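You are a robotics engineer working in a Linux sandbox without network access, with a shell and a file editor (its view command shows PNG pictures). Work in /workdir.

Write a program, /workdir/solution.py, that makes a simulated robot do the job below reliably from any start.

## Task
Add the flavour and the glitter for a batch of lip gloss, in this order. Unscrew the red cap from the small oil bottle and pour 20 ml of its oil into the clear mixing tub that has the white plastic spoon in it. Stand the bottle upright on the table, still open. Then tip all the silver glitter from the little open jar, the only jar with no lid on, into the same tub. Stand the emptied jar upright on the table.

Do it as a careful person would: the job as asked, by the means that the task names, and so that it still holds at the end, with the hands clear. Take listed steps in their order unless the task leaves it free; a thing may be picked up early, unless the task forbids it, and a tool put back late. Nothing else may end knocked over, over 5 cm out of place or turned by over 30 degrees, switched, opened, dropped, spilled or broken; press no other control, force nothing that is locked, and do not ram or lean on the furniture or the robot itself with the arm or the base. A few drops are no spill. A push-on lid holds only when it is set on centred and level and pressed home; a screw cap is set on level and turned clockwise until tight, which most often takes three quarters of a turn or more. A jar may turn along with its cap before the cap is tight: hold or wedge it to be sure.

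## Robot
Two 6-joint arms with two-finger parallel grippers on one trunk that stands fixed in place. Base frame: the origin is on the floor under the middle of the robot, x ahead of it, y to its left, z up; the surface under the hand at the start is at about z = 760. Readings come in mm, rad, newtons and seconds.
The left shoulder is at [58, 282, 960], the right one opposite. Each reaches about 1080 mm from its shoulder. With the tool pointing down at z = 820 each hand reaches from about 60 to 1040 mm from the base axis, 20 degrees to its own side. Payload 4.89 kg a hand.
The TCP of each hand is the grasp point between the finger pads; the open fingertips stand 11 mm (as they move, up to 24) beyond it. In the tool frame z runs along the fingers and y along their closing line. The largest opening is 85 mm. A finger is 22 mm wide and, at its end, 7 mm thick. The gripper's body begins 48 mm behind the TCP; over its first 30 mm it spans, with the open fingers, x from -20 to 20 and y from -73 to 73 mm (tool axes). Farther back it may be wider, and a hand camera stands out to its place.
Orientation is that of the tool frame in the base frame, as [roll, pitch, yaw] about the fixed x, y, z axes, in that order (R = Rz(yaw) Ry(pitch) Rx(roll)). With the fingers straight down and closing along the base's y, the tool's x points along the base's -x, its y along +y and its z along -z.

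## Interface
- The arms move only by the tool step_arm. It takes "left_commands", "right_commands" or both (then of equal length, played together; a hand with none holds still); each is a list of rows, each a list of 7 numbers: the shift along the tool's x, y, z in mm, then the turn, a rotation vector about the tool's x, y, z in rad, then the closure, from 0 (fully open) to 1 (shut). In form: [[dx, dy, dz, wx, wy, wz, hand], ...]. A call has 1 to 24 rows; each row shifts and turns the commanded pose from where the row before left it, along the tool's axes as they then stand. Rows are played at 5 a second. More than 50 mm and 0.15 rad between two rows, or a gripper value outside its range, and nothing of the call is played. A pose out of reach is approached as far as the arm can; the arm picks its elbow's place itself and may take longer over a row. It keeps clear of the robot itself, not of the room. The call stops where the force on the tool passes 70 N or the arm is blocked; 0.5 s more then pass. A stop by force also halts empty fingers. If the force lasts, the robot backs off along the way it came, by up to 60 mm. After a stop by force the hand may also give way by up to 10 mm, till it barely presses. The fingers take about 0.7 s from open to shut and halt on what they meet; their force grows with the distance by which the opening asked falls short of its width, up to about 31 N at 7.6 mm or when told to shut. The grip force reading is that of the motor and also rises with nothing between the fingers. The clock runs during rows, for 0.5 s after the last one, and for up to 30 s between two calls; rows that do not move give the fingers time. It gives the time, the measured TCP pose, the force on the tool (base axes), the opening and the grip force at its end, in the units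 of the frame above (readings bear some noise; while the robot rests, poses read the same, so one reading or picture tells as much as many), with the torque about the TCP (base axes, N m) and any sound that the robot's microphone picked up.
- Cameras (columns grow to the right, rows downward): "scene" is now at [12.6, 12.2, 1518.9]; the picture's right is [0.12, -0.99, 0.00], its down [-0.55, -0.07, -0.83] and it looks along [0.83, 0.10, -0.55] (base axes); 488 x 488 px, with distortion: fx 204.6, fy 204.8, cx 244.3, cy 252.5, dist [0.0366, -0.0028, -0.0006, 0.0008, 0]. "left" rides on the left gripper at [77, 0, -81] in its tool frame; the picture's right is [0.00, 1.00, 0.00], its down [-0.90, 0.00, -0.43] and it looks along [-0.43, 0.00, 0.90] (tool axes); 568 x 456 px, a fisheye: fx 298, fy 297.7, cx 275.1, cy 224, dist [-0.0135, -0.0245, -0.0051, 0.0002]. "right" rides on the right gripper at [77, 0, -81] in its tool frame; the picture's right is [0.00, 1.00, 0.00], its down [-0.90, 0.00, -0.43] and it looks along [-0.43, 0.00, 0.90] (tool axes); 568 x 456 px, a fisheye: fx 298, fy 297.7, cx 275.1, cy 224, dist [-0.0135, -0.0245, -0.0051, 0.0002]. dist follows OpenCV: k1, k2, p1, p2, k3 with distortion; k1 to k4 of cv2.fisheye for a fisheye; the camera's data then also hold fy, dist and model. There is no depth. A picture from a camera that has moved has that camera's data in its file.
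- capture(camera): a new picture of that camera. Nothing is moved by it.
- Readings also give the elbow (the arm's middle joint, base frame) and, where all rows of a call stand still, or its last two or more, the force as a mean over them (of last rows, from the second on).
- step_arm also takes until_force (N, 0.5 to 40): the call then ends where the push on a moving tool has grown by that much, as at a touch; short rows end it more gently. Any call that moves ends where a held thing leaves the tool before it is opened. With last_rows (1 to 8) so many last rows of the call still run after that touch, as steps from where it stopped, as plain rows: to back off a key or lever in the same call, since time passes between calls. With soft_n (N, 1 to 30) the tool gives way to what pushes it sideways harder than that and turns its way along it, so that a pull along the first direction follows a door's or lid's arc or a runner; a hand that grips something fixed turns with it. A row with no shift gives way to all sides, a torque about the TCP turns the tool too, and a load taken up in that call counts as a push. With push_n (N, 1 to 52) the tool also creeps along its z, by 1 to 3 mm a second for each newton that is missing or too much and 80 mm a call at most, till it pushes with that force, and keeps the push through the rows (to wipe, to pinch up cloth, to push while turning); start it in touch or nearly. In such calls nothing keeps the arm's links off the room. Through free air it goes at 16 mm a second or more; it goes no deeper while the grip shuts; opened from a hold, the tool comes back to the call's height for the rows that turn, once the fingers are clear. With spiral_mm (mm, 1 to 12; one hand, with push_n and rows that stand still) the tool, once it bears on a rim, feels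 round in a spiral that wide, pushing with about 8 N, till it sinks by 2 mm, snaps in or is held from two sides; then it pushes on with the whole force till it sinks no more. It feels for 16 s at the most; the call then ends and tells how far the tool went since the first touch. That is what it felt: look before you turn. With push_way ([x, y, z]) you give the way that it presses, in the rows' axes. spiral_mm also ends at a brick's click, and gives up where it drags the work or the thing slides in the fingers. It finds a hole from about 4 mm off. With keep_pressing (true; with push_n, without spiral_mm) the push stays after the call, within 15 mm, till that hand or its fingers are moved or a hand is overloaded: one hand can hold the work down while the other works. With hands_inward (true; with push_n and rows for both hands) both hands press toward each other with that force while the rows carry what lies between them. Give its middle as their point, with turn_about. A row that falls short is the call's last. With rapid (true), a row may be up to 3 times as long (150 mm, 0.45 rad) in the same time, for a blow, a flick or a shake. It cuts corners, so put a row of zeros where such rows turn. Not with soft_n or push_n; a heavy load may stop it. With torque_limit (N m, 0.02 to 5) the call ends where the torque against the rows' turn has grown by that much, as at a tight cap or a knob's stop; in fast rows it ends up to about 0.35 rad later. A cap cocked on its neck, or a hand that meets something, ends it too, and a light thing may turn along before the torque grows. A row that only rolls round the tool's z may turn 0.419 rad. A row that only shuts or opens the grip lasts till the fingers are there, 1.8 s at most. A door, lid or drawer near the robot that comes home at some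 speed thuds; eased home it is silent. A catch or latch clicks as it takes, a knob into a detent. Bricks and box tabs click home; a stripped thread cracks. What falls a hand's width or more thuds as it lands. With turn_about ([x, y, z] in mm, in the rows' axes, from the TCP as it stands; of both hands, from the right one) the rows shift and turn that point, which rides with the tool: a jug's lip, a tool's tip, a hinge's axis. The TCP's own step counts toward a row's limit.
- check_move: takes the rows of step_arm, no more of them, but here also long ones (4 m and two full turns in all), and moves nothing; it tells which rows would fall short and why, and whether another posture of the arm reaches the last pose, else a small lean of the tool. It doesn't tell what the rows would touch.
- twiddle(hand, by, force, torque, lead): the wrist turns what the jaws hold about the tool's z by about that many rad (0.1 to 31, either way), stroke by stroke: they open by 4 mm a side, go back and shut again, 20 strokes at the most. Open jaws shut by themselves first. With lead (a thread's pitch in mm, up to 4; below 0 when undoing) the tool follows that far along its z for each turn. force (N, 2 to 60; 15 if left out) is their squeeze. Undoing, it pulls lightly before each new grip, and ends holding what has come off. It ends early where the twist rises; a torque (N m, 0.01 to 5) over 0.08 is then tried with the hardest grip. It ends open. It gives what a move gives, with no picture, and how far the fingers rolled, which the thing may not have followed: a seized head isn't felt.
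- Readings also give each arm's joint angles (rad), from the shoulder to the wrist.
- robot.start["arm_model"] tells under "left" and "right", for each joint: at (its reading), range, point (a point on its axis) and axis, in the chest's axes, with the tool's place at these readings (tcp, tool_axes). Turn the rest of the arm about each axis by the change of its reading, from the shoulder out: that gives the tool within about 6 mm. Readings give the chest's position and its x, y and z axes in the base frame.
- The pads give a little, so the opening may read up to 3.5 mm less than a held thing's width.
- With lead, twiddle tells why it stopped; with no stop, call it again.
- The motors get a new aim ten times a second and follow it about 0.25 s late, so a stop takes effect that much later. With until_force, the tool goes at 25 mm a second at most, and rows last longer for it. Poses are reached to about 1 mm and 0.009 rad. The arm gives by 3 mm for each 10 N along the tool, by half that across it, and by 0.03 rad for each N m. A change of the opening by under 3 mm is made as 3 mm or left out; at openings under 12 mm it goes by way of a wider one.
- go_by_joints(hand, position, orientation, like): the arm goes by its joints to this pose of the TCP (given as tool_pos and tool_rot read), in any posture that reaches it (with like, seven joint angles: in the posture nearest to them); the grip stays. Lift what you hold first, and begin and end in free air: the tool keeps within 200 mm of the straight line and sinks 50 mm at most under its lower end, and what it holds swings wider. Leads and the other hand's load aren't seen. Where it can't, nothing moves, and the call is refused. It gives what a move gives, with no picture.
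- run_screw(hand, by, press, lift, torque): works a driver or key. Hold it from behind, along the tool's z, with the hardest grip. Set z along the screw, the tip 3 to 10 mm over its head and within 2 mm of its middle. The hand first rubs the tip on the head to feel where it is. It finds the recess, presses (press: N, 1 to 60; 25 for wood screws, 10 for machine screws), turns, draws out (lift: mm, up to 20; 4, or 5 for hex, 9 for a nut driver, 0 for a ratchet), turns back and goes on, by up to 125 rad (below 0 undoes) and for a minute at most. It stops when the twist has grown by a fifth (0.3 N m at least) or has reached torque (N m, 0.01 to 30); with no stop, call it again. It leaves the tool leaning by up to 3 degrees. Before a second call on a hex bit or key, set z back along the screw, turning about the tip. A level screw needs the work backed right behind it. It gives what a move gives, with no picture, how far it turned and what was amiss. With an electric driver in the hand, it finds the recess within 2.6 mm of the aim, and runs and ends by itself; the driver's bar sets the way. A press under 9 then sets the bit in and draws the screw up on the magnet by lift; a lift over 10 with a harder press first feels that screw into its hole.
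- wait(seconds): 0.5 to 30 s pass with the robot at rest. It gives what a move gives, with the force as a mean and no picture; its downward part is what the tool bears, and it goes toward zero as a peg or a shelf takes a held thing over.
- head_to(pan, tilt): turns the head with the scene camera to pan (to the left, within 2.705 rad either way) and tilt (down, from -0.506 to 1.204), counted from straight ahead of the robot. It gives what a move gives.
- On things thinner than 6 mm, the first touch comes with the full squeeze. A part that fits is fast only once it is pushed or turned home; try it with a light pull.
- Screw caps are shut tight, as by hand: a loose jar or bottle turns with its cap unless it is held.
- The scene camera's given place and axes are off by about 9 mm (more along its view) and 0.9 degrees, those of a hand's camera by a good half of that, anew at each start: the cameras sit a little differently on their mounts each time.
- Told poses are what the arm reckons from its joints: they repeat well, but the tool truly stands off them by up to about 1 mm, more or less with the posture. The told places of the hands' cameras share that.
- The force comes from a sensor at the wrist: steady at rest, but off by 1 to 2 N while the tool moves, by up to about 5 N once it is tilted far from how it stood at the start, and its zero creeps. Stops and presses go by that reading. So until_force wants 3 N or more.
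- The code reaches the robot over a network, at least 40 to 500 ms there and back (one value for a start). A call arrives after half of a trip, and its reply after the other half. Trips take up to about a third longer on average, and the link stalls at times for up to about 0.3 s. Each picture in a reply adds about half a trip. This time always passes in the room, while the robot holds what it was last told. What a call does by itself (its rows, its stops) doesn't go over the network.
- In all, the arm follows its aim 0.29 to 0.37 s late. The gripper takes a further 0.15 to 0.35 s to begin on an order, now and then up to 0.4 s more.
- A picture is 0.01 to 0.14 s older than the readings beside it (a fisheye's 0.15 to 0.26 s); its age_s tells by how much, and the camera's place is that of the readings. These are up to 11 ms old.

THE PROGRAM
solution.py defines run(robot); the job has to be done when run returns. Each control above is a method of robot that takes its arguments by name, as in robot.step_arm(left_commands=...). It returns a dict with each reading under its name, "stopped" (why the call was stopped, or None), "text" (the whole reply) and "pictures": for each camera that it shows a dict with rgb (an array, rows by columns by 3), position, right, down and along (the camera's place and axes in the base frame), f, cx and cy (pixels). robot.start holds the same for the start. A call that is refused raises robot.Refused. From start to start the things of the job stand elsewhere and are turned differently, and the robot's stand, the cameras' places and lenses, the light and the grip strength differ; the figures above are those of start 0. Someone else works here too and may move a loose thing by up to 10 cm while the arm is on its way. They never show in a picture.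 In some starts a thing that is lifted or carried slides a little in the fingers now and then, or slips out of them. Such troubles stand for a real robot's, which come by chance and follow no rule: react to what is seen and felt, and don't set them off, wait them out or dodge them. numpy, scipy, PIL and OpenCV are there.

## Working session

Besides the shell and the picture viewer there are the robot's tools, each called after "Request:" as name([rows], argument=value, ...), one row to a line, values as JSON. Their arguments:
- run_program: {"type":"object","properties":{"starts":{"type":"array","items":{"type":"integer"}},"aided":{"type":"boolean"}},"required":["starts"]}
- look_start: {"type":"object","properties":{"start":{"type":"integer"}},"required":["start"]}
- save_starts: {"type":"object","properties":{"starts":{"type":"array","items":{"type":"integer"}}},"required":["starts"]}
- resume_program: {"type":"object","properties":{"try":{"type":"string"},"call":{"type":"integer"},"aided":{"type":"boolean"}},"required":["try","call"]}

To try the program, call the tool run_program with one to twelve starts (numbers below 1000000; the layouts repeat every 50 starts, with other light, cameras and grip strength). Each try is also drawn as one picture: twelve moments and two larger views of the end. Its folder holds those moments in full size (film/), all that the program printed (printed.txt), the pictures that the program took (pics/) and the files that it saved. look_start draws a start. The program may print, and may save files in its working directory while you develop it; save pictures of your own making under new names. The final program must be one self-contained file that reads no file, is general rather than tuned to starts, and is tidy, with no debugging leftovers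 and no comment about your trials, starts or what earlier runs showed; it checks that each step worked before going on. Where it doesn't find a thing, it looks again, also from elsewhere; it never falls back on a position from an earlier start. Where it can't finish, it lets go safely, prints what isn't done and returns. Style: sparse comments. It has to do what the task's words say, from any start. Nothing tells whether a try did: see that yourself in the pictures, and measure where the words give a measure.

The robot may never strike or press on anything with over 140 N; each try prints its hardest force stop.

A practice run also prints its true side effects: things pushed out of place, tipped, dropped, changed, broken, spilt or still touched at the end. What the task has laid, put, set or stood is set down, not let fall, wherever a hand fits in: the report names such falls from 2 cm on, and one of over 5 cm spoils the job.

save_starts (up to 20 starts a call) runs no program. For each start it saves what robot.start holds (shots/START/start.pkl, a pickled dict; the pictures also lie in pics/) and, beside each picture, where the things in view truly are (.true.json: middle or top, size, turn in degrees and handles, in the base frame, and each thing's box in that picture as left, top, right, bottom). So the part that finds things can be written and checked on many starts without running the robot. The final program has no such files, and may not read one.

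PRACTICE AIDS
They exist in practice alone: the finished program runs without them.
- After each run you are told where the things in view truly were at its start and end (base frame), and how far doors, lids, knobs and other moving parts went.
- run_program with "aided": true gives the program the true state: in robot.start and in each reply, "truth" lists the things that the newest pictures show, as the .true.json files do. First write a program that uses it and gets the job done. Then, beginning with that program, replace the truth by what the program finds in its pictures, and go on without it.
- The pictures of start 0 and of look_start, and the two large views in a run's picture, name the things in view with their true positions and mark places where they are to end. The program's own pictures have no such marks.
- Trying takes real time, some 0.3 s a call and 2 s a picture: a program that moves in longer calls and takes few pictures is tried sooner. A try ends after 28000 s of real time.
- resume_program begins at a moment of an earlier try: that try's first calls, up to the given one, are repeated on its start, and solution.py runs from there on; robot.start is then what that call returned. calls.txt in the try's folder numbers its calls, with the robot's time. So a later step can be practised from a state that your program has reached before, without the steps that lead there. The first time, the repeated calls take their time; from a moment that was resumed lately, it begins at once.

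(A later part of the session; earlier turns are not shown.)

```bash
cd /workdir && ls && wc -l src/*.py
```

```text
am.py
ana.py
bak
body.py
cam0.py
dev.py
inlog.sh
lib0.py
mk.sh
mont.py
pics
rect0.py
runs
shots
solution.py
src
start0
t1.py
t10.py
t11.py
t12.py
t13.py
t14.py
t15.py
t16.py
t17.py
t18.py
t19.py
t2.py
t20.py
t21.py
t22.py
t23.py
t24.py
t25.py
t26.pkl
t26.py
t27.py
t28.py
t29.py
t3.py
t30.pkl
t30.py
t31.py
t32.pkl
t32.py
t33.py
t4.py
t5.py
t6.py
t7.py
t8.py
t9.py
tr.py
x_fake.py
x_fake2.py
x_gentle.py
  402 src/a_see.py
  224 src/b_move.py
  544 src/c_job.py
   46 src/z_dev.py
 1216 total
```

```bash
cd /workdir && cat src/c_job.py
```

```text
# ---------------------------------------------------------------- the job

OIL_GRAMS = 20 * 0.92
# The open bottle's weight once the oil has stopped running at a tilt.
WEIGHTS = (19.5, 22.0, 28.0, 32.0, 38.2, 41.6, 45.3, 54.0)
TILTS = (110.0, 102.0, 96.0, 93.0, 89.0, 87.0, 85.0, 80.0)
EMPTYING_TILT = 141.0
POUR_PITCH = 8.0
TUB_RADIUS = 82.0
WORK_PLACE = np.array([650.0, 220.0, TABLE])
HOLDING_AZIMUTH = -25.0
CAP_GRIP_AXES = frame(HOLDING_AZIMUTH + 180, 90)
HOME = {"left": np.array([560.0, 430.0, 1050.0]), "right": np.array([560.0, -430.0, 1050.0])}


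class Thing:
    """Something round that stands on its foot, or is held from the side."""

    def __init__(self, name, radius, height, grip_height, grip_short, slack, pitch):
        self.name, self.radius, self.height, self.width = name, radius, height, 2 * radius - 1.5
        self.grip_height, self.grip_short, self.slack, self.pitch = grip_height, grip_short, slack, pitch
        self.foot = None
        self.foot_in_hand = self.axis_in_hand = None

    def note_hold(self, hand, foot, axis):
        self.foot_in_hand = (foot - hand.position) @ hand.axes * [1, 0, 1]
        self.axis_in_hand = unit(axis @ hand.axes * [1, 0, 1])

    def held_pitch(self):
        return np.degrees(np.arctan2(-self.axis_in_hand[2], self.axis_in_hand[0]))

    def has_slid(self):
        short, _, below = frame(0, self.held_pitch()) @ self.foot_in_hand
        return abs(below + self.grip_height) > self.slack or abs(short - self.grip_short) > 11

    def sits_well(self):
        return abs(self.held_pitch() - self.pitch) < 7 and not self.has_slid()

    def held_at(self, hand):
        return hand.position + hand.axes @ self.foot_in_hand, hand.axes @ self.axis_in_hand

    def standing_pose(self, spot, azimuth):
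        axes = frame(azimuth, self.held_pitch())
        return spot - axes @ self.foot_in_hand, axes


class Job:
    def __init__(self, robot):
        self.start = robot.start
        readings = dict(robot.start)
        self.left, self.right = Hand(robot, readings, "left"), Hand(robot, readings, "right")
        self.bottle = Thing("bottle", BOTTLE_RADIUS, BOTTLE_HEIGHT, grip_height=45, grip_short=0, slack=12, pitch=17)
        self.jar = Thing("jar", JAR_RADIUS, JAR_HEIGHT, grip_height=22, grip_short=5, slack=7, pitch=27)
        self.capped = True
        self.cap = self.tub = self.display = self.spots = None
        self.full_weight = self.weight = self.tilt = None

    # Finding things

    def look_at(self, hand, place, offset=0.0, distance=300.0):
        for pitch in (50, 40, 30, 65) if hand.camera_above else (60, 50, 40, 75):
            pose = aimed_at(place, distance, frame(hand.arm.azimuth_to(place) + offset, pitch, hand.camera_above))
            pose[0][2] = max(pose[0][2], TRAVEL_HEIGHT)
            if hand.arm.reaches([pose], hand.angles) and hand.can_go([pose]):
                hand.travel(*pose)
                break
        return hand.look()

    def search(self, hand, name, finder, near):
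        """Looks at a place and around it, from changing sides, until the finder has a result."""
        for shift, offset in (((0, 0), 0), ((0, 0), 25), ((0, 0), -25), ((0, 170), 0), ((0, -170), 0),
                              ((-150, 0), 0), ((120, 0), 0)):
            found = finder(self.look_at(hand, near + [*shift, 0], offset))
            if found is not None:
                return found
        raise Trouble(f"the {name} can't be found")

    def park(self, hand):
        hand.travel(HOME[hand.side], frame(0, 30) if hand.camera_above else frame(0, 70, False))

    def survey(self):
        views = [View(self.start["pictures"][hand.side], hand.mount) for hand in (self.left, self.right)]

        def noting(finder):
            return lambda view: views.append(view) or finder(view)

        self.display = self.search(self.left, "scale", noting(find_display), np.array([850.0, 380.0, TABLE]))
        self.tub = self.search(self.right, "mixing tub", noting(find_tub), np.array([900.0, 0.0, TABLE + 50]))
        jar = agreed(map(find_jar, views))
        self.jar.foot = self.search(self.right, "glitter jar", noting(lambda view: find_jar(view, least=0.7)),
                                    np.array([680.0, -80.0, TABLE]) if jar is None else jar)[0]
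        self.park(self.right)
        self.spots = bare_spots(views)
        cap = agreed(map(find_cap, views))
        if cap is None:
            cap = self.search(self.left, "oil bottle", find_cap, WORK_PLACE)[0]
        self.calibrate(self.left, cap)
        self.left.move(at_height(self.left.position, TABLE + 270))
        self.left.take_side_posture()

    def sight_cap(self, hand, guess):
        """Pictures of the cap with the camera all round it and then near; fewer where it gets lost."""
        top, sightings = at_height(guess, TABLE + CAP_TOP), []
        hand.travel(*aimed_at(top, 130, rolled(frame(hand.arm.azimuth_to(top), 70, False), -1.3)))
        for step in range(4):
            if step in (1, 2):
                hand.roll(1.3)
            elif step == 3:
                hand.move(*aimed_at(top, 45, hand.axes))
            view = hand.look()
            found = find_cap(view, top)
            if found is None or level_distance(found[0], top) > 40:
                break
            top = view.to_level(found[0], TABLE + CAP_TOP)
            sightings.append((view.picture, (found[0] - view.position) @ view.axes))
        return sightings

    def calibrate(self, hand, guess):
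        """Finds out how the hand's camera sits from views of the red cap, and where the bottle stands."""
        for _ in range(4):
            sightings = self.sight_cap(hand, guess)
            if len(sightings) == 4:
                mount, top, miss = solve_mount(sightings)
                if miss < 3:
                    hand.mount, self.bottle.foot = mount, at_height(top, TABLE)
                    return
            guess = self.search(hand, "oil bottle", find_cap, at_height(guess, TABLE))[0]
        raise Trouble("the red cap can't be seen clearly")

    def locate(self, thing, view):
        """Where the thing stands, near where it was last; None if the picture doesn't show it there."""
        if thing is self.jar:
            found = (find_jar(view, around(thing.foot, 150), least=0.62, full=False)
                     or find_jar(view, around(thing.foot, 40), full=False))
            return found and found[0]
        if self.capped:
            top, height = (find_cap(view, thing.foot) or [None])[0], CAP_TOP
        else:
            top, height = find_collar(view, thing.foot), COLLAR_TOP
        return None if top is None else at_height(view.to_level(top, thing.foot[2] + height), thing.foot[2])

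    def scale_middle(self):
        middle, azimuth = self.display
        return middle + DISPLAY_TO_MIDDLE * heading(azimuth)

    def obstacles(self, but=None):
        found = [(at_height(self.tub, TABLE + SPOON_TOP), TUB_RADIUS + 12), (self.scale_middle(), 135.0)]
        found += [(thing.foot + (thing.height + 3) * UP, thing.radius) for thing in (self.bottle, self.jar)
                  if thing is not but and thing not in (self.left.held, self.right.held)]
        return found + ([] if self.cap is None else [(self.cap, CAP_RADIUS)])

    def free_spot(self, wish, fits):
        """The bare place nearest to the wish that leaves room to work and passes the test."""
        spots = self.spots[np.argsort(np.linalg.norm(self.spots - wish, axis=1))]
        for room in (120.0, 60.0):
            free = np.all([np.linalg.norm(spots[:, :2] - top[:2], axis=1) > min(radius, 90) + room
                           for top, radius in self.obstacles()], 0)
            for spot in spots[free][:1500:5]:
                if fits(spot):
                    return spot
        raise Trouble("there is no free place on the table")

    # Taking and standing things

    def grasp_poses(self, thing, foot, axes):
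        grip = foot + thing.grip_height * UP - thing.grip_short * unit(at_height(axes[:, 2], 0))
        return [aimed_at(grip, back, axes) for back in (140, 95, 50, 25, 0)]

    def grasp_gap(self, hand, thing, foot, axes):
        """The room that the open hand has on its way to the thing; very low where the arm can't go there."""
        poses = self.grasp_poses(thing, foot, axes)
        gap = clearance(poses, hand_balls(85), self.obstacles(but=thing))
        return gap if gap < -5 or hand.arm.reaches(poses[::4], SIDE_POSTURE) and hand.can_go(poses[::2]) else -1000.0

    def grasp_axes(self, hand, thing):
        best, best_gap = None, -5.0
        for pitch in thing.pitch + np.array([0, 10, 20]):
            for offset in (0, 15, -15, 30, -30, 45, -45):
                axes = frame(hand.arm.azimuth_to(thing.foot) + offset, pitch)
                gap = self.grasp_gap(hand, thing, thing.foot, axes)
                if gap > 10:
                    return axes
                if gap > best_gap:
                    best, best_gap = axes, gap
        if best is None:
            raise Trouble(f"the hand has no way to the {thing.name}")
        return best

    def close_in(self, hand, thing, axes):
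        """Goes up to the thing in stages, looking at each; backs out and gives False if it isn't where it was."""
        for stage, limit in ((0, 25), (2, 14), (4, 9)):
            pose = self.grasp_poses(thing, thing.foot, axes)[stage]
            if np.linalg.norm(pose[0] - hand.position) > 110 or stage == 0 and hand.position[2] > pose[0][2] + 30:
                hand.travel(*pose)
            else:
                hand.move(*pose, step=25)
            foot = self.locate(thing, hand.look())
            if foot is None or level_distance(foot, thing.foot) > limit:
                hand.move(self.grasp_poses(thing, thing.foot, axes)[0][0], step=25)
                if foot is None:
                    foot = self.search(hand, thing.name, lambda view: self.locate(thing, view), thing.foot)
                thing.foot = foot
                return False
            thing.foot = foot
        return True

    def grasp(self, hand, thing):
        if hand.width < 80:
            hand.grip(OPEN)
        for _ in range(5):
            axes = self.grasp_axes(hand, thing)
            if self.close_in(hand, thing, axes):
                hand.grip(SHUT)
                if abs(hand.width - thing.width) < 4:
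                    hand.held = thing
                    thing.note_hold(hand, thing.foot, UP)
                    return
                hand.grip(OPEN)
                hand.move(hand.position - 140 * axes[:, 2], step=25)
        raise Trouble(f"the {thing.name} can't be gripped")

    def take(self, hand, thing):
        """Picks the thing up from the side; where it sits badly in the fingers, stands it down and grips it anew."""
        for _ in range(6):
            if hand.held is None:
                self.grasp(hand, thing)
            at_its_place = np.linalg.norm(thing.held_at(hand)[0] - thing.foot) < 10
            if at_its_place:
                hand.move(hand.position + 30 * UP, step=8)
            self.check_hold(hand)
            if thing.sits_well():
                return
            if at_its_place and thing.has_slid():
                self.stand(hand, thing.foot, azimuth_of(hand.axes[:, 2]))
            else:
                self.stand(hand, *self.standing_place(hand))
            self.release(hand)
        raise Trouble(f"the {thing.name} doesn't stay put in the fingers")

    def check_hold(self, hand):
        """Looks how the held thing sits in the fingers, as it may have slid; gives that picture."""
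        thing, view = hand.held, hand.look()
        if thing is self.bottle and hand.width < thing.width - 5:  # caught by its neck
            thing.foot_in_hand = -COLLAR_TOP * thing.axis_in_hand
            return view
        foot, axis = thing.held_at(hand)
        if thing is self.jar:
            height, image, shape, slide, hinge = JAR_RING_TOP, view.darkness(), JAR_RING_SHAPE, 20, None
        else:
            height, shape = (CAP_TOP, CAP_SHAPE) if self.capped else (COLLAR_TOP, COLLAR_SHAPE)
            image, slide, hinge = view.redness(), 32, None if self.capped else hand.axes[:, 1]
        found = fit_held(view, image, foot + height * axis, shape, axis, hand.axes, slide, hinge)
        if found is not None:
            top, axis = found
            thing.note_hold(hand, top - height * axis, axis)
        return view

    def standing_place(self, hand):
        """A free spot in the front of the table for the held thing, and the azimuth to come from."""
        thing = hand.held

        def fits(spot):
            return self.grasp_gap(hand, thing, spot, frame(hand.arm.azimuth_to(spot), thing.pitch)) > 10

        spot = self.free_spot(thing.foot if thing is self.jar else WORK_PLACE + [0, 60, 0], fits)
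        return spot, hand.arm.azimuth_to(spot)

    def touch_down(self, hand, level, lowest):
        """Lowers the hand until what it holds bears on something, which should be about when it is at the level."""
        for _ in range(2):
            if not hand.move(at_height(hand.position, lowest), step=2.5, until_force=3.5):
                raise Trouble("nothing is felt where the table should be")
            if hand.position[2] < level + 4:
                break

    def hover(self, hand, spot, azimuth):
        hand.travel(*hand.held.standing_pose(spot + 50 * UP, azimuth))
        return self.check_hold(hand)

    def stand(self, hand, spot, azimuth):
        thing = hand.held
        if level_distance(thing.held_at(hand)[0], spot) > 15:
            self.hover(hand, spot, azimuth)
        position, axes = thing.standing_pose(spot, azimuth)
        hand.move(at_height(position, min(position[2] + 25, hand.position[2])), axes, step=15)
        self.touch_down(hand, position[2], spot[2] + thing.grip_height - 25)
        thing.foot = at_height(thing.held_at(hand)[0], spot[2])
        thing.note_hold(hand, thing.foot, UP)

    def release(self, hand):
        """Lets go, backs off and sees that the thing stands; gives that picture."""
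        thing, hand.held = hand.held, None
        hand.grip(OPEN)
        hand.move(hand.position - 140 * hand.axes[:, 2], step=30)
        view = hand.look()
        foot = self.locate(thing, view)
        if foot is None:
            back = hand.position, hand.axes
            foot = self.search(hand, f"{thing.name}, upright,", lambda other: self.locate(thing, other), thing.foot)
            hand.travel(*back)
        thing.foot = foot
        return view

    # The cap

    def hold_for_opening(self):
        left, right, bottle = self.left, self.right, self.bottle
        axes = frame(HOLDING_AZIMUTH, bottle.pitch)

        def fits(spot):
            return (self.grasp_gap(left, bottle, spot, axes) > 15
                    and right.arm.reaches([(spot + 180 * UP, CAP_GRIP_AXES)], TOP_POSTURE))

        self.take(left, bottle)
        self.stand(left, self.free_spot(WORK_PLACE, fits), HOLDING_AZIMUTH)
        left.held = None
        left.grip(0.35)
        left.move(*self.grasp_poses(bottle, bottle.foot, axes)[-1], step=8)
        left.grip(SHUT)
        if abs(left.width - bottle.width) > 4:
            raise Slipped("the bottle isn't between the fingers")
        left.held = bottle

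    def unscrew(self):
        right = self.right
        grip = self.bottle.foot + (CAP_TOP + 10.5) * UP
        loose, swing, rise = 0.55, 0.75, 0.7
        right.closure = loose
        right.follow([(grip + 40 * UP, CAP_GRIP_AXES), (grip + 30 * UP, rolled(CAP_GRIP_AXES, swing))])
        for stroke in range(12):
            right.move(grip + stroke * rise * UP, rolled(CAP_GRIP_AXES, swing), step=15)
            right.grip(SHUT)
            if abs(right.width - 2 * CAP_RADIUS) > 3.5:
                raise Trouble("the fingers missed the cap")
            right.roll(-2 * swing, rise, spin=0.26)
            if stroke >= 4 and not right.move(right.position + 14 * UP, step=2.5, until_force=6):
                return
            right.grip(loose)
            right.roll(2 * swing)
        raise Trouble("the cap doesn't come off")

    def lay_cap(self):
        left, right, axes = self.left, self.right, CAP_GRIP_AXES
        holder = [(at_height(left.position - back * heading(HOLDING_AZIMUTH), TABLE + 200), 60.0)
                  for back in (0, 90, 180, 270)]

        def fits(spot):
            poses = [(spot + height * UP, axes) for height in (25, 140)]
            return (clearance(poses, hand_balls(45), self.obstacles() + holder) > 15
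                    and right.arm.reaches(poses, right.angles))

        spot = self.free_spot(self.bottle.foot + 170 * heading(HOLDING_AZIMUTH - 70), fits)
        right.follow([(at_height(right.position, TABLE + 140), right.axes), (spot + 140 * UP, axes),
                      (spot + 33 * UP, axes)])
        if abs(right.width - 2 * CAP_RADIUS) > 3.5:
            raise Slipped("the cap is no longer between the fingers")
        self.touch_down(right, TABLE + 24, TABLE)
        self.cap = spot + 15 * UP
        right.grip(0.4)

    def uncap(self):
        right = self.right
        self.hold_for_opening()
        self.calibrate(right, self.bottle.foot)
        self.bottle.note_hold(self.left, self.bottle.foot, UP)
        for _ in range(3):
            try:
                self.unscrew()
                self.lay_cap()
                break
            except Slipped:
                print("The cap slipped out of the fingers.")
                right.grip(0.4)
                right.move(at_height(right.position, TRAVEL_HEIGHT))
                if find_collar(self.left.look(), self.bottle.foot) is not None:
                    break
        else:
            raise Trouble("the cap keeps slipping")
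        self.capped, right.closure = False, OPEN
        right.travel(HOME["right"] + [60, 150, 0], CAP_GRIP_AXES)
        right.take_side_posture()

    # Pouring

    def pour_poses(self, thing, azimuth, way, short, tilts):
        """Poses that roll the held thing to the tilts, its mouth over the tub and all else just clear of it."""
        axes, axis = frame(azimuth, POUR_PITCH), thing.axis_in_hand
        mouth = thing.foot_in_hand + thing.height * axis
        body = [[*(thing.foot_in_hand + along * axis), thing.radius + 3] for along in (12, thing.height / 2)]
        balls = np.vstack([hand_balls(thing.width), body])
        poses = []
        for tilt in np.radians(tilts):
            roll = np.arccos(np.clip((np.cos(tilt) - axis[2] * axes[2, 2]) / (axis[0] * axes[2, 0]), -1, 1))
            turned = rolled(axes, way * roll)
            position = self.tub - short * heading(azimuth) - turned @ mouth
            centres = position + balls[:, :3] @ turned.T
            outside = np.maximum(np.linalg.norm((centres - self.tub)[:, :2], axis=1) - balls[:, 3] - TUB_RADIUS, 0)
            floor = np.maximum(TABLE + SPOON_TOP + 6 - outside, TABLE + 45)
            poses.append((position + np.max(floor + balls[:, 3] - centres[:, 2]) * UP, turned))
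        return poses

    def plan_pour(self, hand, tilts):
        way = 1 if hand is self.left else -1
        for short in (10, 22, 32):
            for offset in (0, 10, -10, 20, -20):
                poses = self.pour_poses(hand.held, hand.arm.azimuth_to(self.tub) + offset, way, short, tilts)
                if hand.arm.reaches(poses[:-1:4] + poses[-1:], SIDE_POSTURE):
                    return poses
        raise Trouble("the tub is out of reach")

    def watch_tub(self, watcher):
        def finder(view):
            return find_tub(view, around(self.tub, 230))

        view = self.look_at(watcher, self.tub, 35 if watcher is self.right else -35, 250.0)
        found = finder(view)
        self.tub = self.search(watcher, "mixing tub", finder, self.tub) if found is None else found

    def come_over_tub(self, hand, thing, watcher, tilts):
        """Brings the thing over the tub, not yet running, and gives the poses for the tilts."""
        for _ in range(6):
            self.take(hand, thing)
            self.watch_tub(watcher)
            position, axes = self.plan_pour(hand, tilts)[0]
            hand.travel(position + 35 * UP, axes)
            self.check_hold(hand)
            if thing.sits_well():
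                poses = self.plan_pour(hand, tilts)
                hand.follow(poses[:4], step=20)
                found = find_tub(watcher.look(), around(self.tub, 230))
                if found is not None and level_distance(found, self.tub) < 20:
                    return poses
                hand.follow(poses[3::-1])
                self.park(hand)
            self.park(watcher)
        raise Trouble(f"the {thing.name} can't be brought safely over the tub")

    def weigh(self):
        left, bottle = self.left, self.bottle

        def display(view):
            return find_display(view, around(self.display[0], 170), 1.0)

        def reading(view):
            found = display(view)
            found = found and find_display(view, around(found[0], 70), 0.75)
            self.display = found or self.display
            grams = found and read_grams(view, *found)
            return grams if grams and grams >= 15 else None

        self.take(left, bottle)
        middle, azimuth = self.display
        left.travel(at_height(middle, TRAVEL_HEIGHT) - 210 * heading(azimuth + 42), frame(azimuth - 5, bottle.pitch))
        self.display = display(left.look()) or self.search(left, "scale", display, middle)
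        self.stand(left, self.scale_middle(), self.display[1] - 5)
        return reading(self.release(left)) or self.search(left, "scale's reading", reading, self.display[0])

    def pour_oil(self):
        left = self.left
        if self.full_weight is None:
            self.full_weight = self.weight = self.weigh()
        for _ in range(6):
            if self.weight is None:
                self.weight = self.weigh()
            poured = self.full_weight - self.weight
            if poured > OIL_GRAMS - 1:
                print(f"Oil poured: {poured} g by the scale, about {poured / OIL_GRAMS * 20:.0f} ml.")
                return
            begins, ends = np.interp([self.weight, self.full_weight - OIL_GRAMS], WEIGHTS, TILTS)
            tilt = ends if self.tilt is None else self.tilt + ends - begins
            tilts = np.r_[10, 25, 40, 50, np.arange(57, begins - 8, 7), np.arange(begins - 6, tilt, 1.5), tilt]
            poses = self.come_over_tub(left, self.bottle, self.right, tilts)
            self.weight, self.tilt = None, tilt
            left.follow(poses[4:])
            left.move(*poses[-1])
            left.wait(7)
            left.follow(poses[-4:3:-3] + poses[3::-1])
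        raise Trouble("the oil doesn't run as it should")

    def put_down(self, hand, thing):
        if hand.held is None:
            self.take(hand, thing)
        self.stand(hand, *self.standing_place(hand))
        self.release(hand)
        self.park(hand)

    def stand_bottle(self):
        self.park(self.right)
        self.put_down(self.left, self.bottle)

    def pour_glitter(self):
        right, jar = self.right, self.jar
        tilts = np.r_[20, 35, 50, 62, np.arange(70, 95, 7), np.arange(95, EMPTYING_TILT, 3), EMPTYING_TILT]
        for _ in range(3):
            poses = self.come_over_tub(right, jar, self.left, tilts)
            right.follow(poses[4:])
            right.wait(2.5)
            right.follow(poses[-3:3:-2] + poses[3::-1])
            self.park(self.left)
            view = self.hover(right, *self.standing_place(right))
            if glitter_share(view, *jar.held_at(right)) < 0.02:
                return
        raise Trouble("glitter is left in the jar")

    def stand_jar(self):
        self.put_down(self.right, self.jar)

    def let_go(self):
        """Stands down whatever is still held and takes the hands away."""
        for hand in (self.right, self.left):
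            try:
                if hand.held is not None:
                    self.stand(hand, *self.standing_place(hand))
                    hand.held = None
                    hand.grip(OPEN)
                    hand.move(hand.position - 80 * hand.axes[:, 2], step=30)
                elif hand.closure != OPEN:
                    hand.grip(0.4)
                self.park(hand)
            except Trouble as trouble:
                print(f"While letting go: {trouble}.")


def run(robot):
    job = Job(robot)
    steps = [("find the things", job.survey), ("unscrew the cap", job.uncap), ("pour 20 ml of oil", job.pour_oil),
             ("stand the bottle on the table", job.stand_bottle), ("tip in the glitter", job.pour_glitter),
             ("stand the jar on the table", job.stand_jar)]
    slips = 0
    while steps:
        try:
            steps[0][1]()
            steps.pop(0)
        except Exception as trouble:
            slips += 1
            if isinstance(trouble, Slipped) and slips <= 8:
                print(f"Trying again: {trouble}.")
                continue
            print(f"Stopped: {trouble}. Not done: {', '.join(name for name, _ in steps)}.")
            job.let_go()
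            return
    print("Done.")
```

```bash
cd /workdir && cat src/a_see.py
```

```text
"""Pours 20 ml of oil, measured on the kitchen scale, and then the glitter into the mixing tub.

Lengths are in mm, named angles (azimuth, pitch, tilt) in degrees, rotation vectors in rad.
"""
from contextlib import suppress

import cv2
import numpy as np
from scipy.optimize import least_squares
from scipy.spatial.transform import Rotation

UP = np.array([0.0, 0.0, 1.0])
TABLE = 760.0
AREA = (440.0, 1160.0, -520.0, 720.0)

# Heights are counted from the thing's foot.
CAP_TOP, CAP_RADIUS, CAP_HEIGHT = 96.0, 12.3, 19.0
CAP_SHAPE = ((12.0, 0.0), (12.3, 13.2), (12.0, 18.6))
COLLAR_TOP, COLLAR_RADIUS, COLLAR_HEIGHT = 78.9, 12.2, 1.3
COLLAR_SHAPE = ((COLLAR_RADIUS, 0.0), (COLLAR_RADIUS, COLLAR_HEIGHT))
BOTTLE_HEIGHT, BOTTLE_RADIUS = 93.0, 18.0
JAR_HEIGHT, JAR_RADIUS = 32.0, 21.0
JAR_RING_TOP, JAR_RING_RADIUS = 22.8, 20.6
JAR_RING_SHAPE = ((JAR_RING_RADIUS, 0.0), (JAR_RING_RADIUS, 2.2))
TUB_RIM, TUB_HALF_SIZE, SPOON_TOP = 70.0, (64.0, 70.0), 90.0
SCALE_TOP, DISPLAY_SIZE, DISPLAY_TO_MIDDLE = 18.0, (58.0, 23.5), 86.0

# The scale's digits, in cells of 1.5 mm.
DIGITS = """
...--... ....-... ...--... ....-... .....-.. ..----.. ..-++-.. .-+++++. ....-... ...-....
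..+###-. ..+##+.. .-####+. .-####-. ....##+. .+#####. .+####-. -######- .-####+. .-####-.
.+#--##. .+#+#+.. .+#--##- .##--##. ...+##+. .##-.... -#+.-#+. .----##. .##--##- .+#--##-
.##..+#- .-.-#+.. .+-..+#- .+-..+#- ..-#+#+. .#+..... -#-..... ....-#-. .##..+#- .##..-#+
-#+..-#- ...-#+.. .....##- ....-#+. ..#+-#+. .##+#+-. +####+-. ....#+.. .+#+-##. .##..-#+
-#+..-#- ...-#+.. ....+#+. ...###.. .+#.-#+. .##++##- +##-+#+. ...+#-.. .-####-. .+#+-##+
-#+..-#- ...-#+.. ..-##+.. ...--##. -#-.-#+. .....+#+ +#-..##. ...##... .##--+#- .-+####+
-##..+#- ...-#+.. .-##-... .--..-#+ +######+ .....-#+ +#-..##. ..-#+... +#+..-#+ .....-#-
.+#-.##. ...-#+.. .+#+.--. -##..+#+ -+--+##- -##..+#- -##--#+. ..+#-... -##..+#+ .+#-.+#-
.-####+. .+#####+ -######+ .+#####. ....-#+. .+####+. .-####-. ..+#-... .+#####. .-####+.
..-++-.. .-++---- .-----+- ..-++-.. .....+-. ..-++-.. ....-... ..-+.... ..-++-.. ..-++-..
"""


def turn(rotvec):
    return cv2.Rodrigues(np.asarray(rotvec, float))[0]


def rotvec_of(matrix):
    return Rotation.from_matrix(matrix).as_rotvec()


def unit(v):
    v = np.asarray(v, float)
    return v / np.maximum(np.linalg.norm(v, axis=-1, keepdims=True), 1e-9)


def heading(azimuth):
    a = np.radians(azimuth)
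    return np.stack([np.cos(a), np.sin(a), 0 * a], -1)


def azimuth_of(v):
    return float(np.degrees(np.arctan2(v[1], v[0])))


def at_height(point, z):
    return np.array([point[0], point[1], z], float)


def level_distance(a, b):
    return float(np.hypot(a[0] - b[0], a[1] - b[1]))


# ---------------------------------------------------------------- seeing

class View:
    """A hand camera's picture; mount is the camera's shift and turn off its told place."""

    def __init__(self, picture, mount):
        self.picture = picture
        self.rgb = np.asarray(picture["rgb"], np.float32)
        told = np.column_stack([picture["right"], picture["down"], picture["along"]])
        self.position = np.asarray(picture["position"]) + told @ mount[:3]
        self.axes = told @ turn(mount[3:])
        self.focal = np.array([picture["f"], picture["fy"]])
        self.centre = np.array([picture["cx"], picture["cy"]])
        self.lens = np.r_[np.asarray(picture["dist"])[3::-1], 1.0]

    def project(self, points):
        q = (points - self.position) @ self.axes
        side = np.maximum(np.hypot(q[..., 0], q[..., 1]), 1e-9)
        angle = np.minimum(np.arctan2(side, q[..., 2]), 1.3)
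        reach = angle * np.polyval(self.lens, angle ** 2) / side
        return self.centre + self.focal * q[..., :2] * reach[..., None]

    def on_level(self, pixel, z):
        xy = (np.asarray(pixel) - self.centre) / self.focal
        angle = bent = max(np.hypot(*xy), 1e-9)
        for _ in range(12):
            angle = min(bent / np.polyval(self.lens, angle ** 2), 1.3)
        ray = self.axes @ np.r_[xy * np.sin(angle) / bent, np.cos(angle)]
        return self.position + ray * (z - self.position[2]) / min(ray[2], -1e-3)

    def to_level(self, point, z):
        """The point, moved along its line of sight to the height z."""
        ray = point - self.position
        return self.position + ray * (z - self.position[2]) / ray[2]

    def sample(self, points):
        return resample(self.rgb, self.project(points))

    def redness(self):
        return self.rgb @ np.float32([1, -0.75, -0.55])

    def darkness(self):
        return -self.rgb[..., 0]

    def red_mask(self, ratio=2.1):
        r, g, b = cv2.split(cv2.GaussianBlur(self.rgb, (0, 0), 0.8))
        return ((r > ratio * g) & (r > 0.81 * ratio * b) & (r > 40)).astype(np.uint8)


def resample(image, pixels):
    return cv2.remap(image, pixels.astype(np.float32), None, cv2.INTER_CUBIC)


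def level_grid(area, z, step):
    x, y = np.meshgrid(np.arange(area[0], area[1], step), np.arange(area[2], area[3], step), indexing="ij")
    return np.stack([x, y, np.full_like(x, z)], -1)


def around(point, reach):
    return point[0] - reach, point[0] + reach, point[1] - reach, point[1] + reach


def shifted(image, offset):
    """The image's values at the given (row, column) offset from each pixel."""
    matrix = np.float32([[1, 0, -offset[1]], [0, 1, -offset[0]]])
    return cv2.warpAffine(image, matrix, image.shape[::-1], borderMode=cv2.BORDER_REPLICATE)


def peaks(score, least, count, apart):
    score = score.copy()
    for _ in range(count):
        i, j = np.unravel_index(np.argmax(score), score.shape)
        if score[i, j] < least:
            return
        yield i, j, float(score[i, j])
        cv2.circle(score, (int(j), int(i)), apart, -1.0, -1)


def fit_round(view, image, top, shape, axis=UP, hinge=None, search=3.0):
    """Fits the outline of a stack of circles (radius, depth under the top) to where the image falls off outward.

    Gives the middle of its top, its axis (free to turn about hinge) and the share of the outline found.
    """
    image = cv2.GaussianBlur(image, (0, 0), 0.7)
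    first = unit(np.cross(axis, [0.3, 0.9, 0.1]))
    angles = np.linspace(0, 2 * np.pi, 64, endpoint=False)[:, None]
    outward = np.cos(angles) * first + np.sin(angles) * np.cross(axis, first)
    circles = np.array([radius * outward - depth * axis for radius, depth in shape])
    across = np.cross(np.cross(axis, outward), top + circles[0] - view.position)
    across *= np.sign((across * outward).sum(1))[:, None]
    outline = circles[(circles * across).sum(2).argmax(0), np.arange(len(outward))]
    hinge, tilt_slack = (first, 1e-4) if hinge is None else (hinge, 0.3)
    prior = np.diag(1 / np.array([15.0, 15.0, 15.0, tilt_slack]) ** 2)

    def pixels(x, extra=0.0):
        return view.project(top + x[:3] + (outline + extra) @ turn(hinge * x[3]).T)

    x = np.zeros(4)
    px_per_mm = view.focal[0] / np.linalg.norm(top - view.position)
    for reach in (max(3.0, search * px_per_mm), max(2.5, 0.4 * search * px_per_mm), 2.0, 2.0):
        base = pixels(x)
        normal = unit(pixels(x, 0.1 * np.cross(axis, outward)) - base)[:, ::-1] * [1, -1]
        normal *= np.sign((normal * (pixels(x, 0.1 * outward) - base)).sum(1))[:, None]
        steps = np.arange(-reach - 0.5, reach + 0.6, 0.125)
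        profile = resample(image, base[:, None] + steps[None, :, None] * normal[:, None])
        fall = profile[:, :-8] - profile[:, 8:]
        offset, strength = steps[4:-4][fall.argmax(1)], fall.max(1)
        strength = np.clip(strength / max(np.percentile(strength, 70), 1.5), 0, 1)
        slope = np.stack([((pixels(x + d) - base) * normal).sum(1) / 1e-3 for d in 1e-3 * np.eye(4)], 1)
        change = np.zeros(4)
        for scale in np.geomspace(reach, 0.5, 8):
            weight = strength / (1 + ((offset - slope @ change) / scale) ** 2) ** 2
            weighted = slope.T * weight
            change = np.linalg.solve(weighted @ slope + prior, weighted @ offset - prior @ x)
        x = x + change
    found = (np.abs(offset - slope @ change) < 0.9) & (strength > 0.3)
    return top + x[:3], turn(hinge * x[3]) @ axis, float(found.mean())


def find_cap(view, near=None):
    """The middle of the red cap's top and a score, or None."""
    mask = cv2.morphologyEx(view.red_mask(), cv2.MORPH_OPEN, np.ones((3, 3), np.uint8))
    _, _, stats, middles = cv2.connectedComponentsWithStats(mask)
    best, best_share = None, 0.6
    for area, middle in zip(stats[1:, cv2.CC_STAT_AREA], middles[1:]):
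        guess = view.on_level(middle, TABLE + CAP_TOP - CAP_HEIGHT / 2)
        ray = guess - view.position
        steep = abs(unit(ray)[2])
        face = np.pi * CAP_RADIUS ** 2 * steep + 2 * CAP_RADIUS * CAP_HEIGHT * np.sqrt(1 - steep ** 2)
        size = area / face * (np.linalg.norm(ray) / view.focal[0]) ** 2
        if not (0.5 < size < 1.7 and AREA[0] < guess[0] < AREA[1] and AREA[2] < guess[1] < AREA[3]):
            continue
        if near is not None and level_distance(guess, near) > 160:
            continue
        top, _, share = fit_round(view, view.redness(), at_height(guess, TABLE + CAP_TOP), CAP_SHAPE)
        if share > best_share and abs(top[2] - TABLE - CAP_TOP) < 12 + 0.06 * np.linalg.norm(ray):
            best, best_share = (top, share), share
    return best


def find_collar(view, foot):
    """The middle of the red collar of the open bottle that stands near this foot, or None."""
    guess = foot + COLLAR_TOP * UP
    px_per_mm = view.focal[0] / np.linalg.norm(guess - view.position)
    best, best_share = None, 0.6
    for mask in (view.red_mask(), view.red_mask(1.7)):
        for left, top, width, height, _ in cv2.connectedComponentsWithStats(mask)[2][1:]:
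            edge = view.on_level([left + (width - 1) / 2, top + height - 0.5], guess[2] - COLLAR_HEIGHT)
            if not 12 < width / px_per_mm < 55 or level_distance(edge, guess) > 150:
                continue
            start = edge + COLLAR_RADIUS * unit(at_height(edge - view.position, 0)) + COLLAR_HEIGHT * UP
            centre, _, share = fit_round(view, view.redness(), start, COLLAR_SHAPE)
            hollow = view.sample(centre[None, None])[0, 0]
            if share > best_share and hollow[0] < 2.1 * hollow[1] and abs(centre[2] - guess[2]) < 15:
                best, best_share = centre, share
    return best


def fit_held(view, image, top, shape, axis, tool_axes, slide, hinge=None):
    """Like fit_round, for a ring that may have slid that far between the fingers; None where it isn't clear."""
    fits = [fit_round(view, image, top + tool_axes @ [x, 0, z], shape, axis, hinge)
            for x in np.arange(6, -slide, -6) for z in (0, -6, 6)]
    fits = [fit for fit in fits if fit[2] > 0.45 and np.linalg.norm(fit[0] - top) < slide + 6]
    return max(fits, key=lambda fit: fit[2] - 0.004 * np.linalg.norm(fit[0] - top))[:2] if fits else None


def find_jar(view, area=AREA, least=0.35, full=True):
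    """The open jar's foot and a score, or None: a dark ring, speckled inside while it is full."""
    step = 1.5
    grid = level_grid(area, TABLE + JAR_RING_TOP, step)
    rgb = view.sample(grid)
    light = cv2.GaussianBlur(rgb[..., 0], (0, 0), 0.6) + 12
    score = np.zeros_like(light)
    for way in heading(np.arange(0, 360, 15.0))[:, :2] / step:
        ring = np.minimum(shifted(light, way * (JAR_RING_RADIUS - 2)), shifted(light, way * JAR_RING_RADIUS))
        outside = shifted(light, way * (JAR_RING_RADIUS + 4.5))
        score += np.clip((outside - ring) / (outside + ring) / 0.1, -0.5, 1) / 24
    best = None
    for i, j, value in peaks(cv2.GaussianBlur(score, (0, 0), 0.7), 0.5, 8, 12):
        distance = np.linalg.norm(grid - grid[i, j], axis=-1)
        inside, outside = light[distance < 13], np.median(light[(distance > 24) & (distance < 34)])
        near = rgb[distance < 30]
        if np.mean(near[:, 0] > 2.1 * near[:, 1] + 15) > 0.03:
            continue
        if np.percentile(inside, 90) < 0.4 * outside or (full and inside.std() < 0.05 * outside):
            continue
        away = unit(at_height(grid[i, j] - view.position, 0))
        top, _, share = max((fit_round(view, view.darkness(), grid[i, j] + offset * away, JAR_RING_SHAPE)
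                             for offset in (0, -2, 2)), key=lambda fit: fit[2])
        if value * share > least:
            least = value * share
            best = at_height(view.to_level(top, TABLE + JAR_RING_TOP), TABLE), least
    return best


def spoon_share(view, middle):
    """How much of a 120 mm line near the middle is a narrow bright streak, for the best such line."""
    shares = []
    for azimuth in np.arange(0, 180, 4.0):
        blue = cv2.GaussianBlur(view.sample(patch(middle, azimuth, 65, 61, 2.0))[..., 2], (0, 0), 0.6) + 12
        line, side = blue[:, 5:-5], np.maximum(blue[:, :-10], blue[:, 10:])
        shares.append(np.clip((line - side) / (line + side) / 0.12, 0, 1).mean(0).max())
    return max(shares)


def find_tub(view, area=AREA):
    """The middle of the rim of the clear tub that has the white spoon in it, or None."""
    step = 2.0
    grid = level_grid(area, TABLE + TUB_RIM, step)
    blue = cv2.GaussianBlur(view.sample(grid)[..., 2], (0, 0), 0.7) + 12
    yaws = np.arange(0, 180, 15.0)
    scores = np.zeros((len(yaws), *blue.shape), np.float32)
    for azimuth in np.arange(0, 360, 10.0):
        way = heading(azimuth)[:2] / step
        sides = (shifted(blue, 3 * way) + shifted(blue, 8 * way) + shifted(blue, -6 * way)) / 3
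        beyond = shifted(blue, 7 * way)
        ridge = np.clip(np.minimum(blue - sides, blue - beyond) / (blue + sides) / 0.04, -0.5, 1) / 36
        for score, yaw in zip(scores, yaws):
            radius = (np.abs(heading(azimuth - yaw)[:2] / TUB_HALF_SIZE) ** 2.7).sum() ** (-1 / 2.7)
            score += shifted(ridge, way * radius)
    for i, j, _ in peaks(scores.max(0), 0.38, 8, 25):
        if spoon_share(view, grid[i, j]) > 0.72:
            return grid[i, j].copy()
    return None


def find_display(view, area=AREA, step=1.5):
    """The middle of the scale's display and the azimuth from it to the platform, or None."""
    grid = level_grid(area, TABLE + SCALE_TOP, step)
    rgb = cv2.GaussianBlur(view.sample(grid), (0, 0), 0.7)
    green = rgb[..., 1]
    kernel = np.ones((int(34 / step), int(34 / step)), np.uint8)
    dark, bright = cv2.morphologyEx(green, cv2.MORPH_OPEN, kernel), cv2.dilate(green, kernel[::3, ::3])
    mask = (green > 1.5 * dark + 12) & (green > (dark + bright) / 2)
    contours, _ = cv2.findContours(mask.astype(np.uint8), cv2.RETR_LIST, cv2.CHAIN_APPROX_SIMPLE)
    for contour in contours:
        (j, i), sides, angle = cv2.minAreaRect(contour)
        size = (np.array(sorted(sides, reverse=True)) + 1) * step
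        if np.abs(size - DISPLAY_SIZE).max() > 8 or cv2.contourArea(cv2.convexHull(contour)) < 0.8 * np.prod(sides):
            continue
        middle = grid[0, 0] + step * np.array([i, j, 0])
        azimuth = (-angle + (90 if sides[0] >= sides[1] else 0)) % 180 - 90
        face = np.percentile(view.sample(patch(middle, azimuth, 25, 9, 2.0)), 70, axis=(0, 1))
        body = [patch(middle + side * heading(azimuth + 90), azimuth, 4, 8, 2.0) for side in (38, -38)]
        body.append(patch(middle + 45 * heading(azimuth), azimuth, 65, 25, 4.0))
        in_black_body = all(np.percentile(view.sample(part)[..., 1], 60) < 0.52 * face[1] for part in body)
        if in_black_body and face[0] < 1.07 * face[1] and face[0] + face[2] < 1.94 * face[1]:
            return middle, azimuth
    return None


def patch(middle, azimuth, half_width, half_height, step):
    """Level points laid out as a picture whose top lies toward the azimuth."""
    across, down = np.meshgrid(np.arange(-half_width, half_width, step) + step / 2,
                               np.arange(-half_height, half_height, step) + step / 2)
    return middle + across[..., None] * heading(azimuth - 90) - down[..., None] * heading(azimuth)


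def read_grams(view, middle, azimuth):
    """The two-digit number on the display, or None where it isn't clear."""
    cells = np.array([[[".-+#".index(mark) for mark in cell] for cell in line.split()]
                      for line in DIGITS.strip().splitlines()], np.float32)
    shapes = [cv2.resize(np.pad(cells[:, digit], ((1, 1), (0, 0))), None, fx=3, fy=3) for digit in range(10)]
    number = 0
    for across in (-15.5, -4.0):
        place = middle + across * heading(azimuth - 90) + 2.3 * heading(azimuth)
        green = view.sample(patch(place, azimuth, 8, 12, 0.5))[..., 1]
        ink = cv2.GaussianBlur(np.percentile(green, 85) - green, (0, 0), 0.8)
        scores = np.array([cv2.matchTemplate(ink[3:-3], shape[3:-3], cv2.TM_CCOEFF_NORMED).max() for shape in shapes])
        second, best = np.sort(scores)[-2:]
        if best < 0.7 or best - second < 0.03:
            return None
        number = 10 * number + int(scores.argmax())
    return number


def glitter_share(view, foot, axis):
    """How much of the jar's floor, seen through its mouth, is covered by dark flakes."""
    mouth = foot + JAR_RING_TOP * axis
    floor = view.to_level(foot + 4 * axis, mouth[2])
    grid = level_grid(around(mouth, 15), mouth[2], 0.5)
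    red = view.sample(grid)[..., 0]
    closed = cv2.morphologyEx(red, cv2.MORPH_CLOSE, np.ones((15, 15), np.uint8))
    seen = (np.linalg.norm(grid - mouth, axis=-1) < 13) & (np.linalg.norm(grid - floor, axis=-1) < 14)
    return float(np.mean((red < 0.5 * closed)[seen]))


def bare_spots(views, margin=42.0, step=6.0):
    """Places with nothing but the table's wood around them."""
    grid = level_grid(AREA, TABLE, step)
    bare = np.zeros(grid.shape[:2], bool)
    for view in views:
        rgb = view.sample(grid).clip(0) + 4
        red, hue = rgb[..., 0], rgb[..., 1:] / rgb[..., :1]
        warm = (hue[..., 0] > 0.7) & (hue[..., 1] < 0.85 * hue[..., 0])
        if warm.any():
            wood = warm & (red >= np.percentile(red[warm], 70))
            like_wood = np.all(np.abs(hue - np.median(hue[wood], 0)) < [0.05, 0.08], -1)
            bare |= like_wood & (red > 0.6 * np.median(red[wood]))
    room = cv2.distanceTransform(np.pad(bare, 1).astype(np.uint8), cv2.DIST_L2, 5)[1:-1, 1:-1] * step
    return grid[room > margin]


def agreed(finds):
    """Of (place, score) pairs from several pictures, the place that is best backed; None if there is none."""
    finds = [find for find in finds if find is not None]
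    backing = [sum(score ** 4 for other, score in finds if level_distance(other, place) < 35) for place, _ in finds]
    return finds[int(np.argmax(backing))][0] if finds else None


def solve_mount(sightings):
    """The camera's mount and the cap's top from (picture, cap in the camera's axes) pairs, and the worst miss."""
    def misses(mount, top, edge_bias):
        for picture, local in sightings:
            view = View(picture, mount)
            miss = (top - view.position) @ view.axes - local
            distance, along = np.linalg.norm(local), unit(local)
            mm_per_px = distance ** 2 / (view.focal[0] * CAP_RADIUS)
            yield from (miss - along * (miss @ along)) / (0.4 + 0.001 * distance)
            yield (miss @ along - edge_bias * mm_per_px) / (0.4 + 0.1 * mm_per_px)

    def residuals(x):
        return np.r_[list(misses(x[:6], x[6:9], x[9])), x[:3] / 5, x[3:6] / 0.006, (x[8] - TABLE - CAP_TOP) / 0.7,
                     x[9] / 0.2]

    last = View(sightings[-1][0], np.zeros(6))
    x = least_squares(residuals, np.r_[np.zeros(6), last.position + last.axes @ sightings[-1][1], 0],
                      x_scale=[1, 1, 1, 0.003, 0.003, 0.003, 1, 1, 1, 0.1]).x
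    return x[:6], x[6:9], float(np.abs(list(misses(x[:6], x[6:9], x[9]))).max())
```

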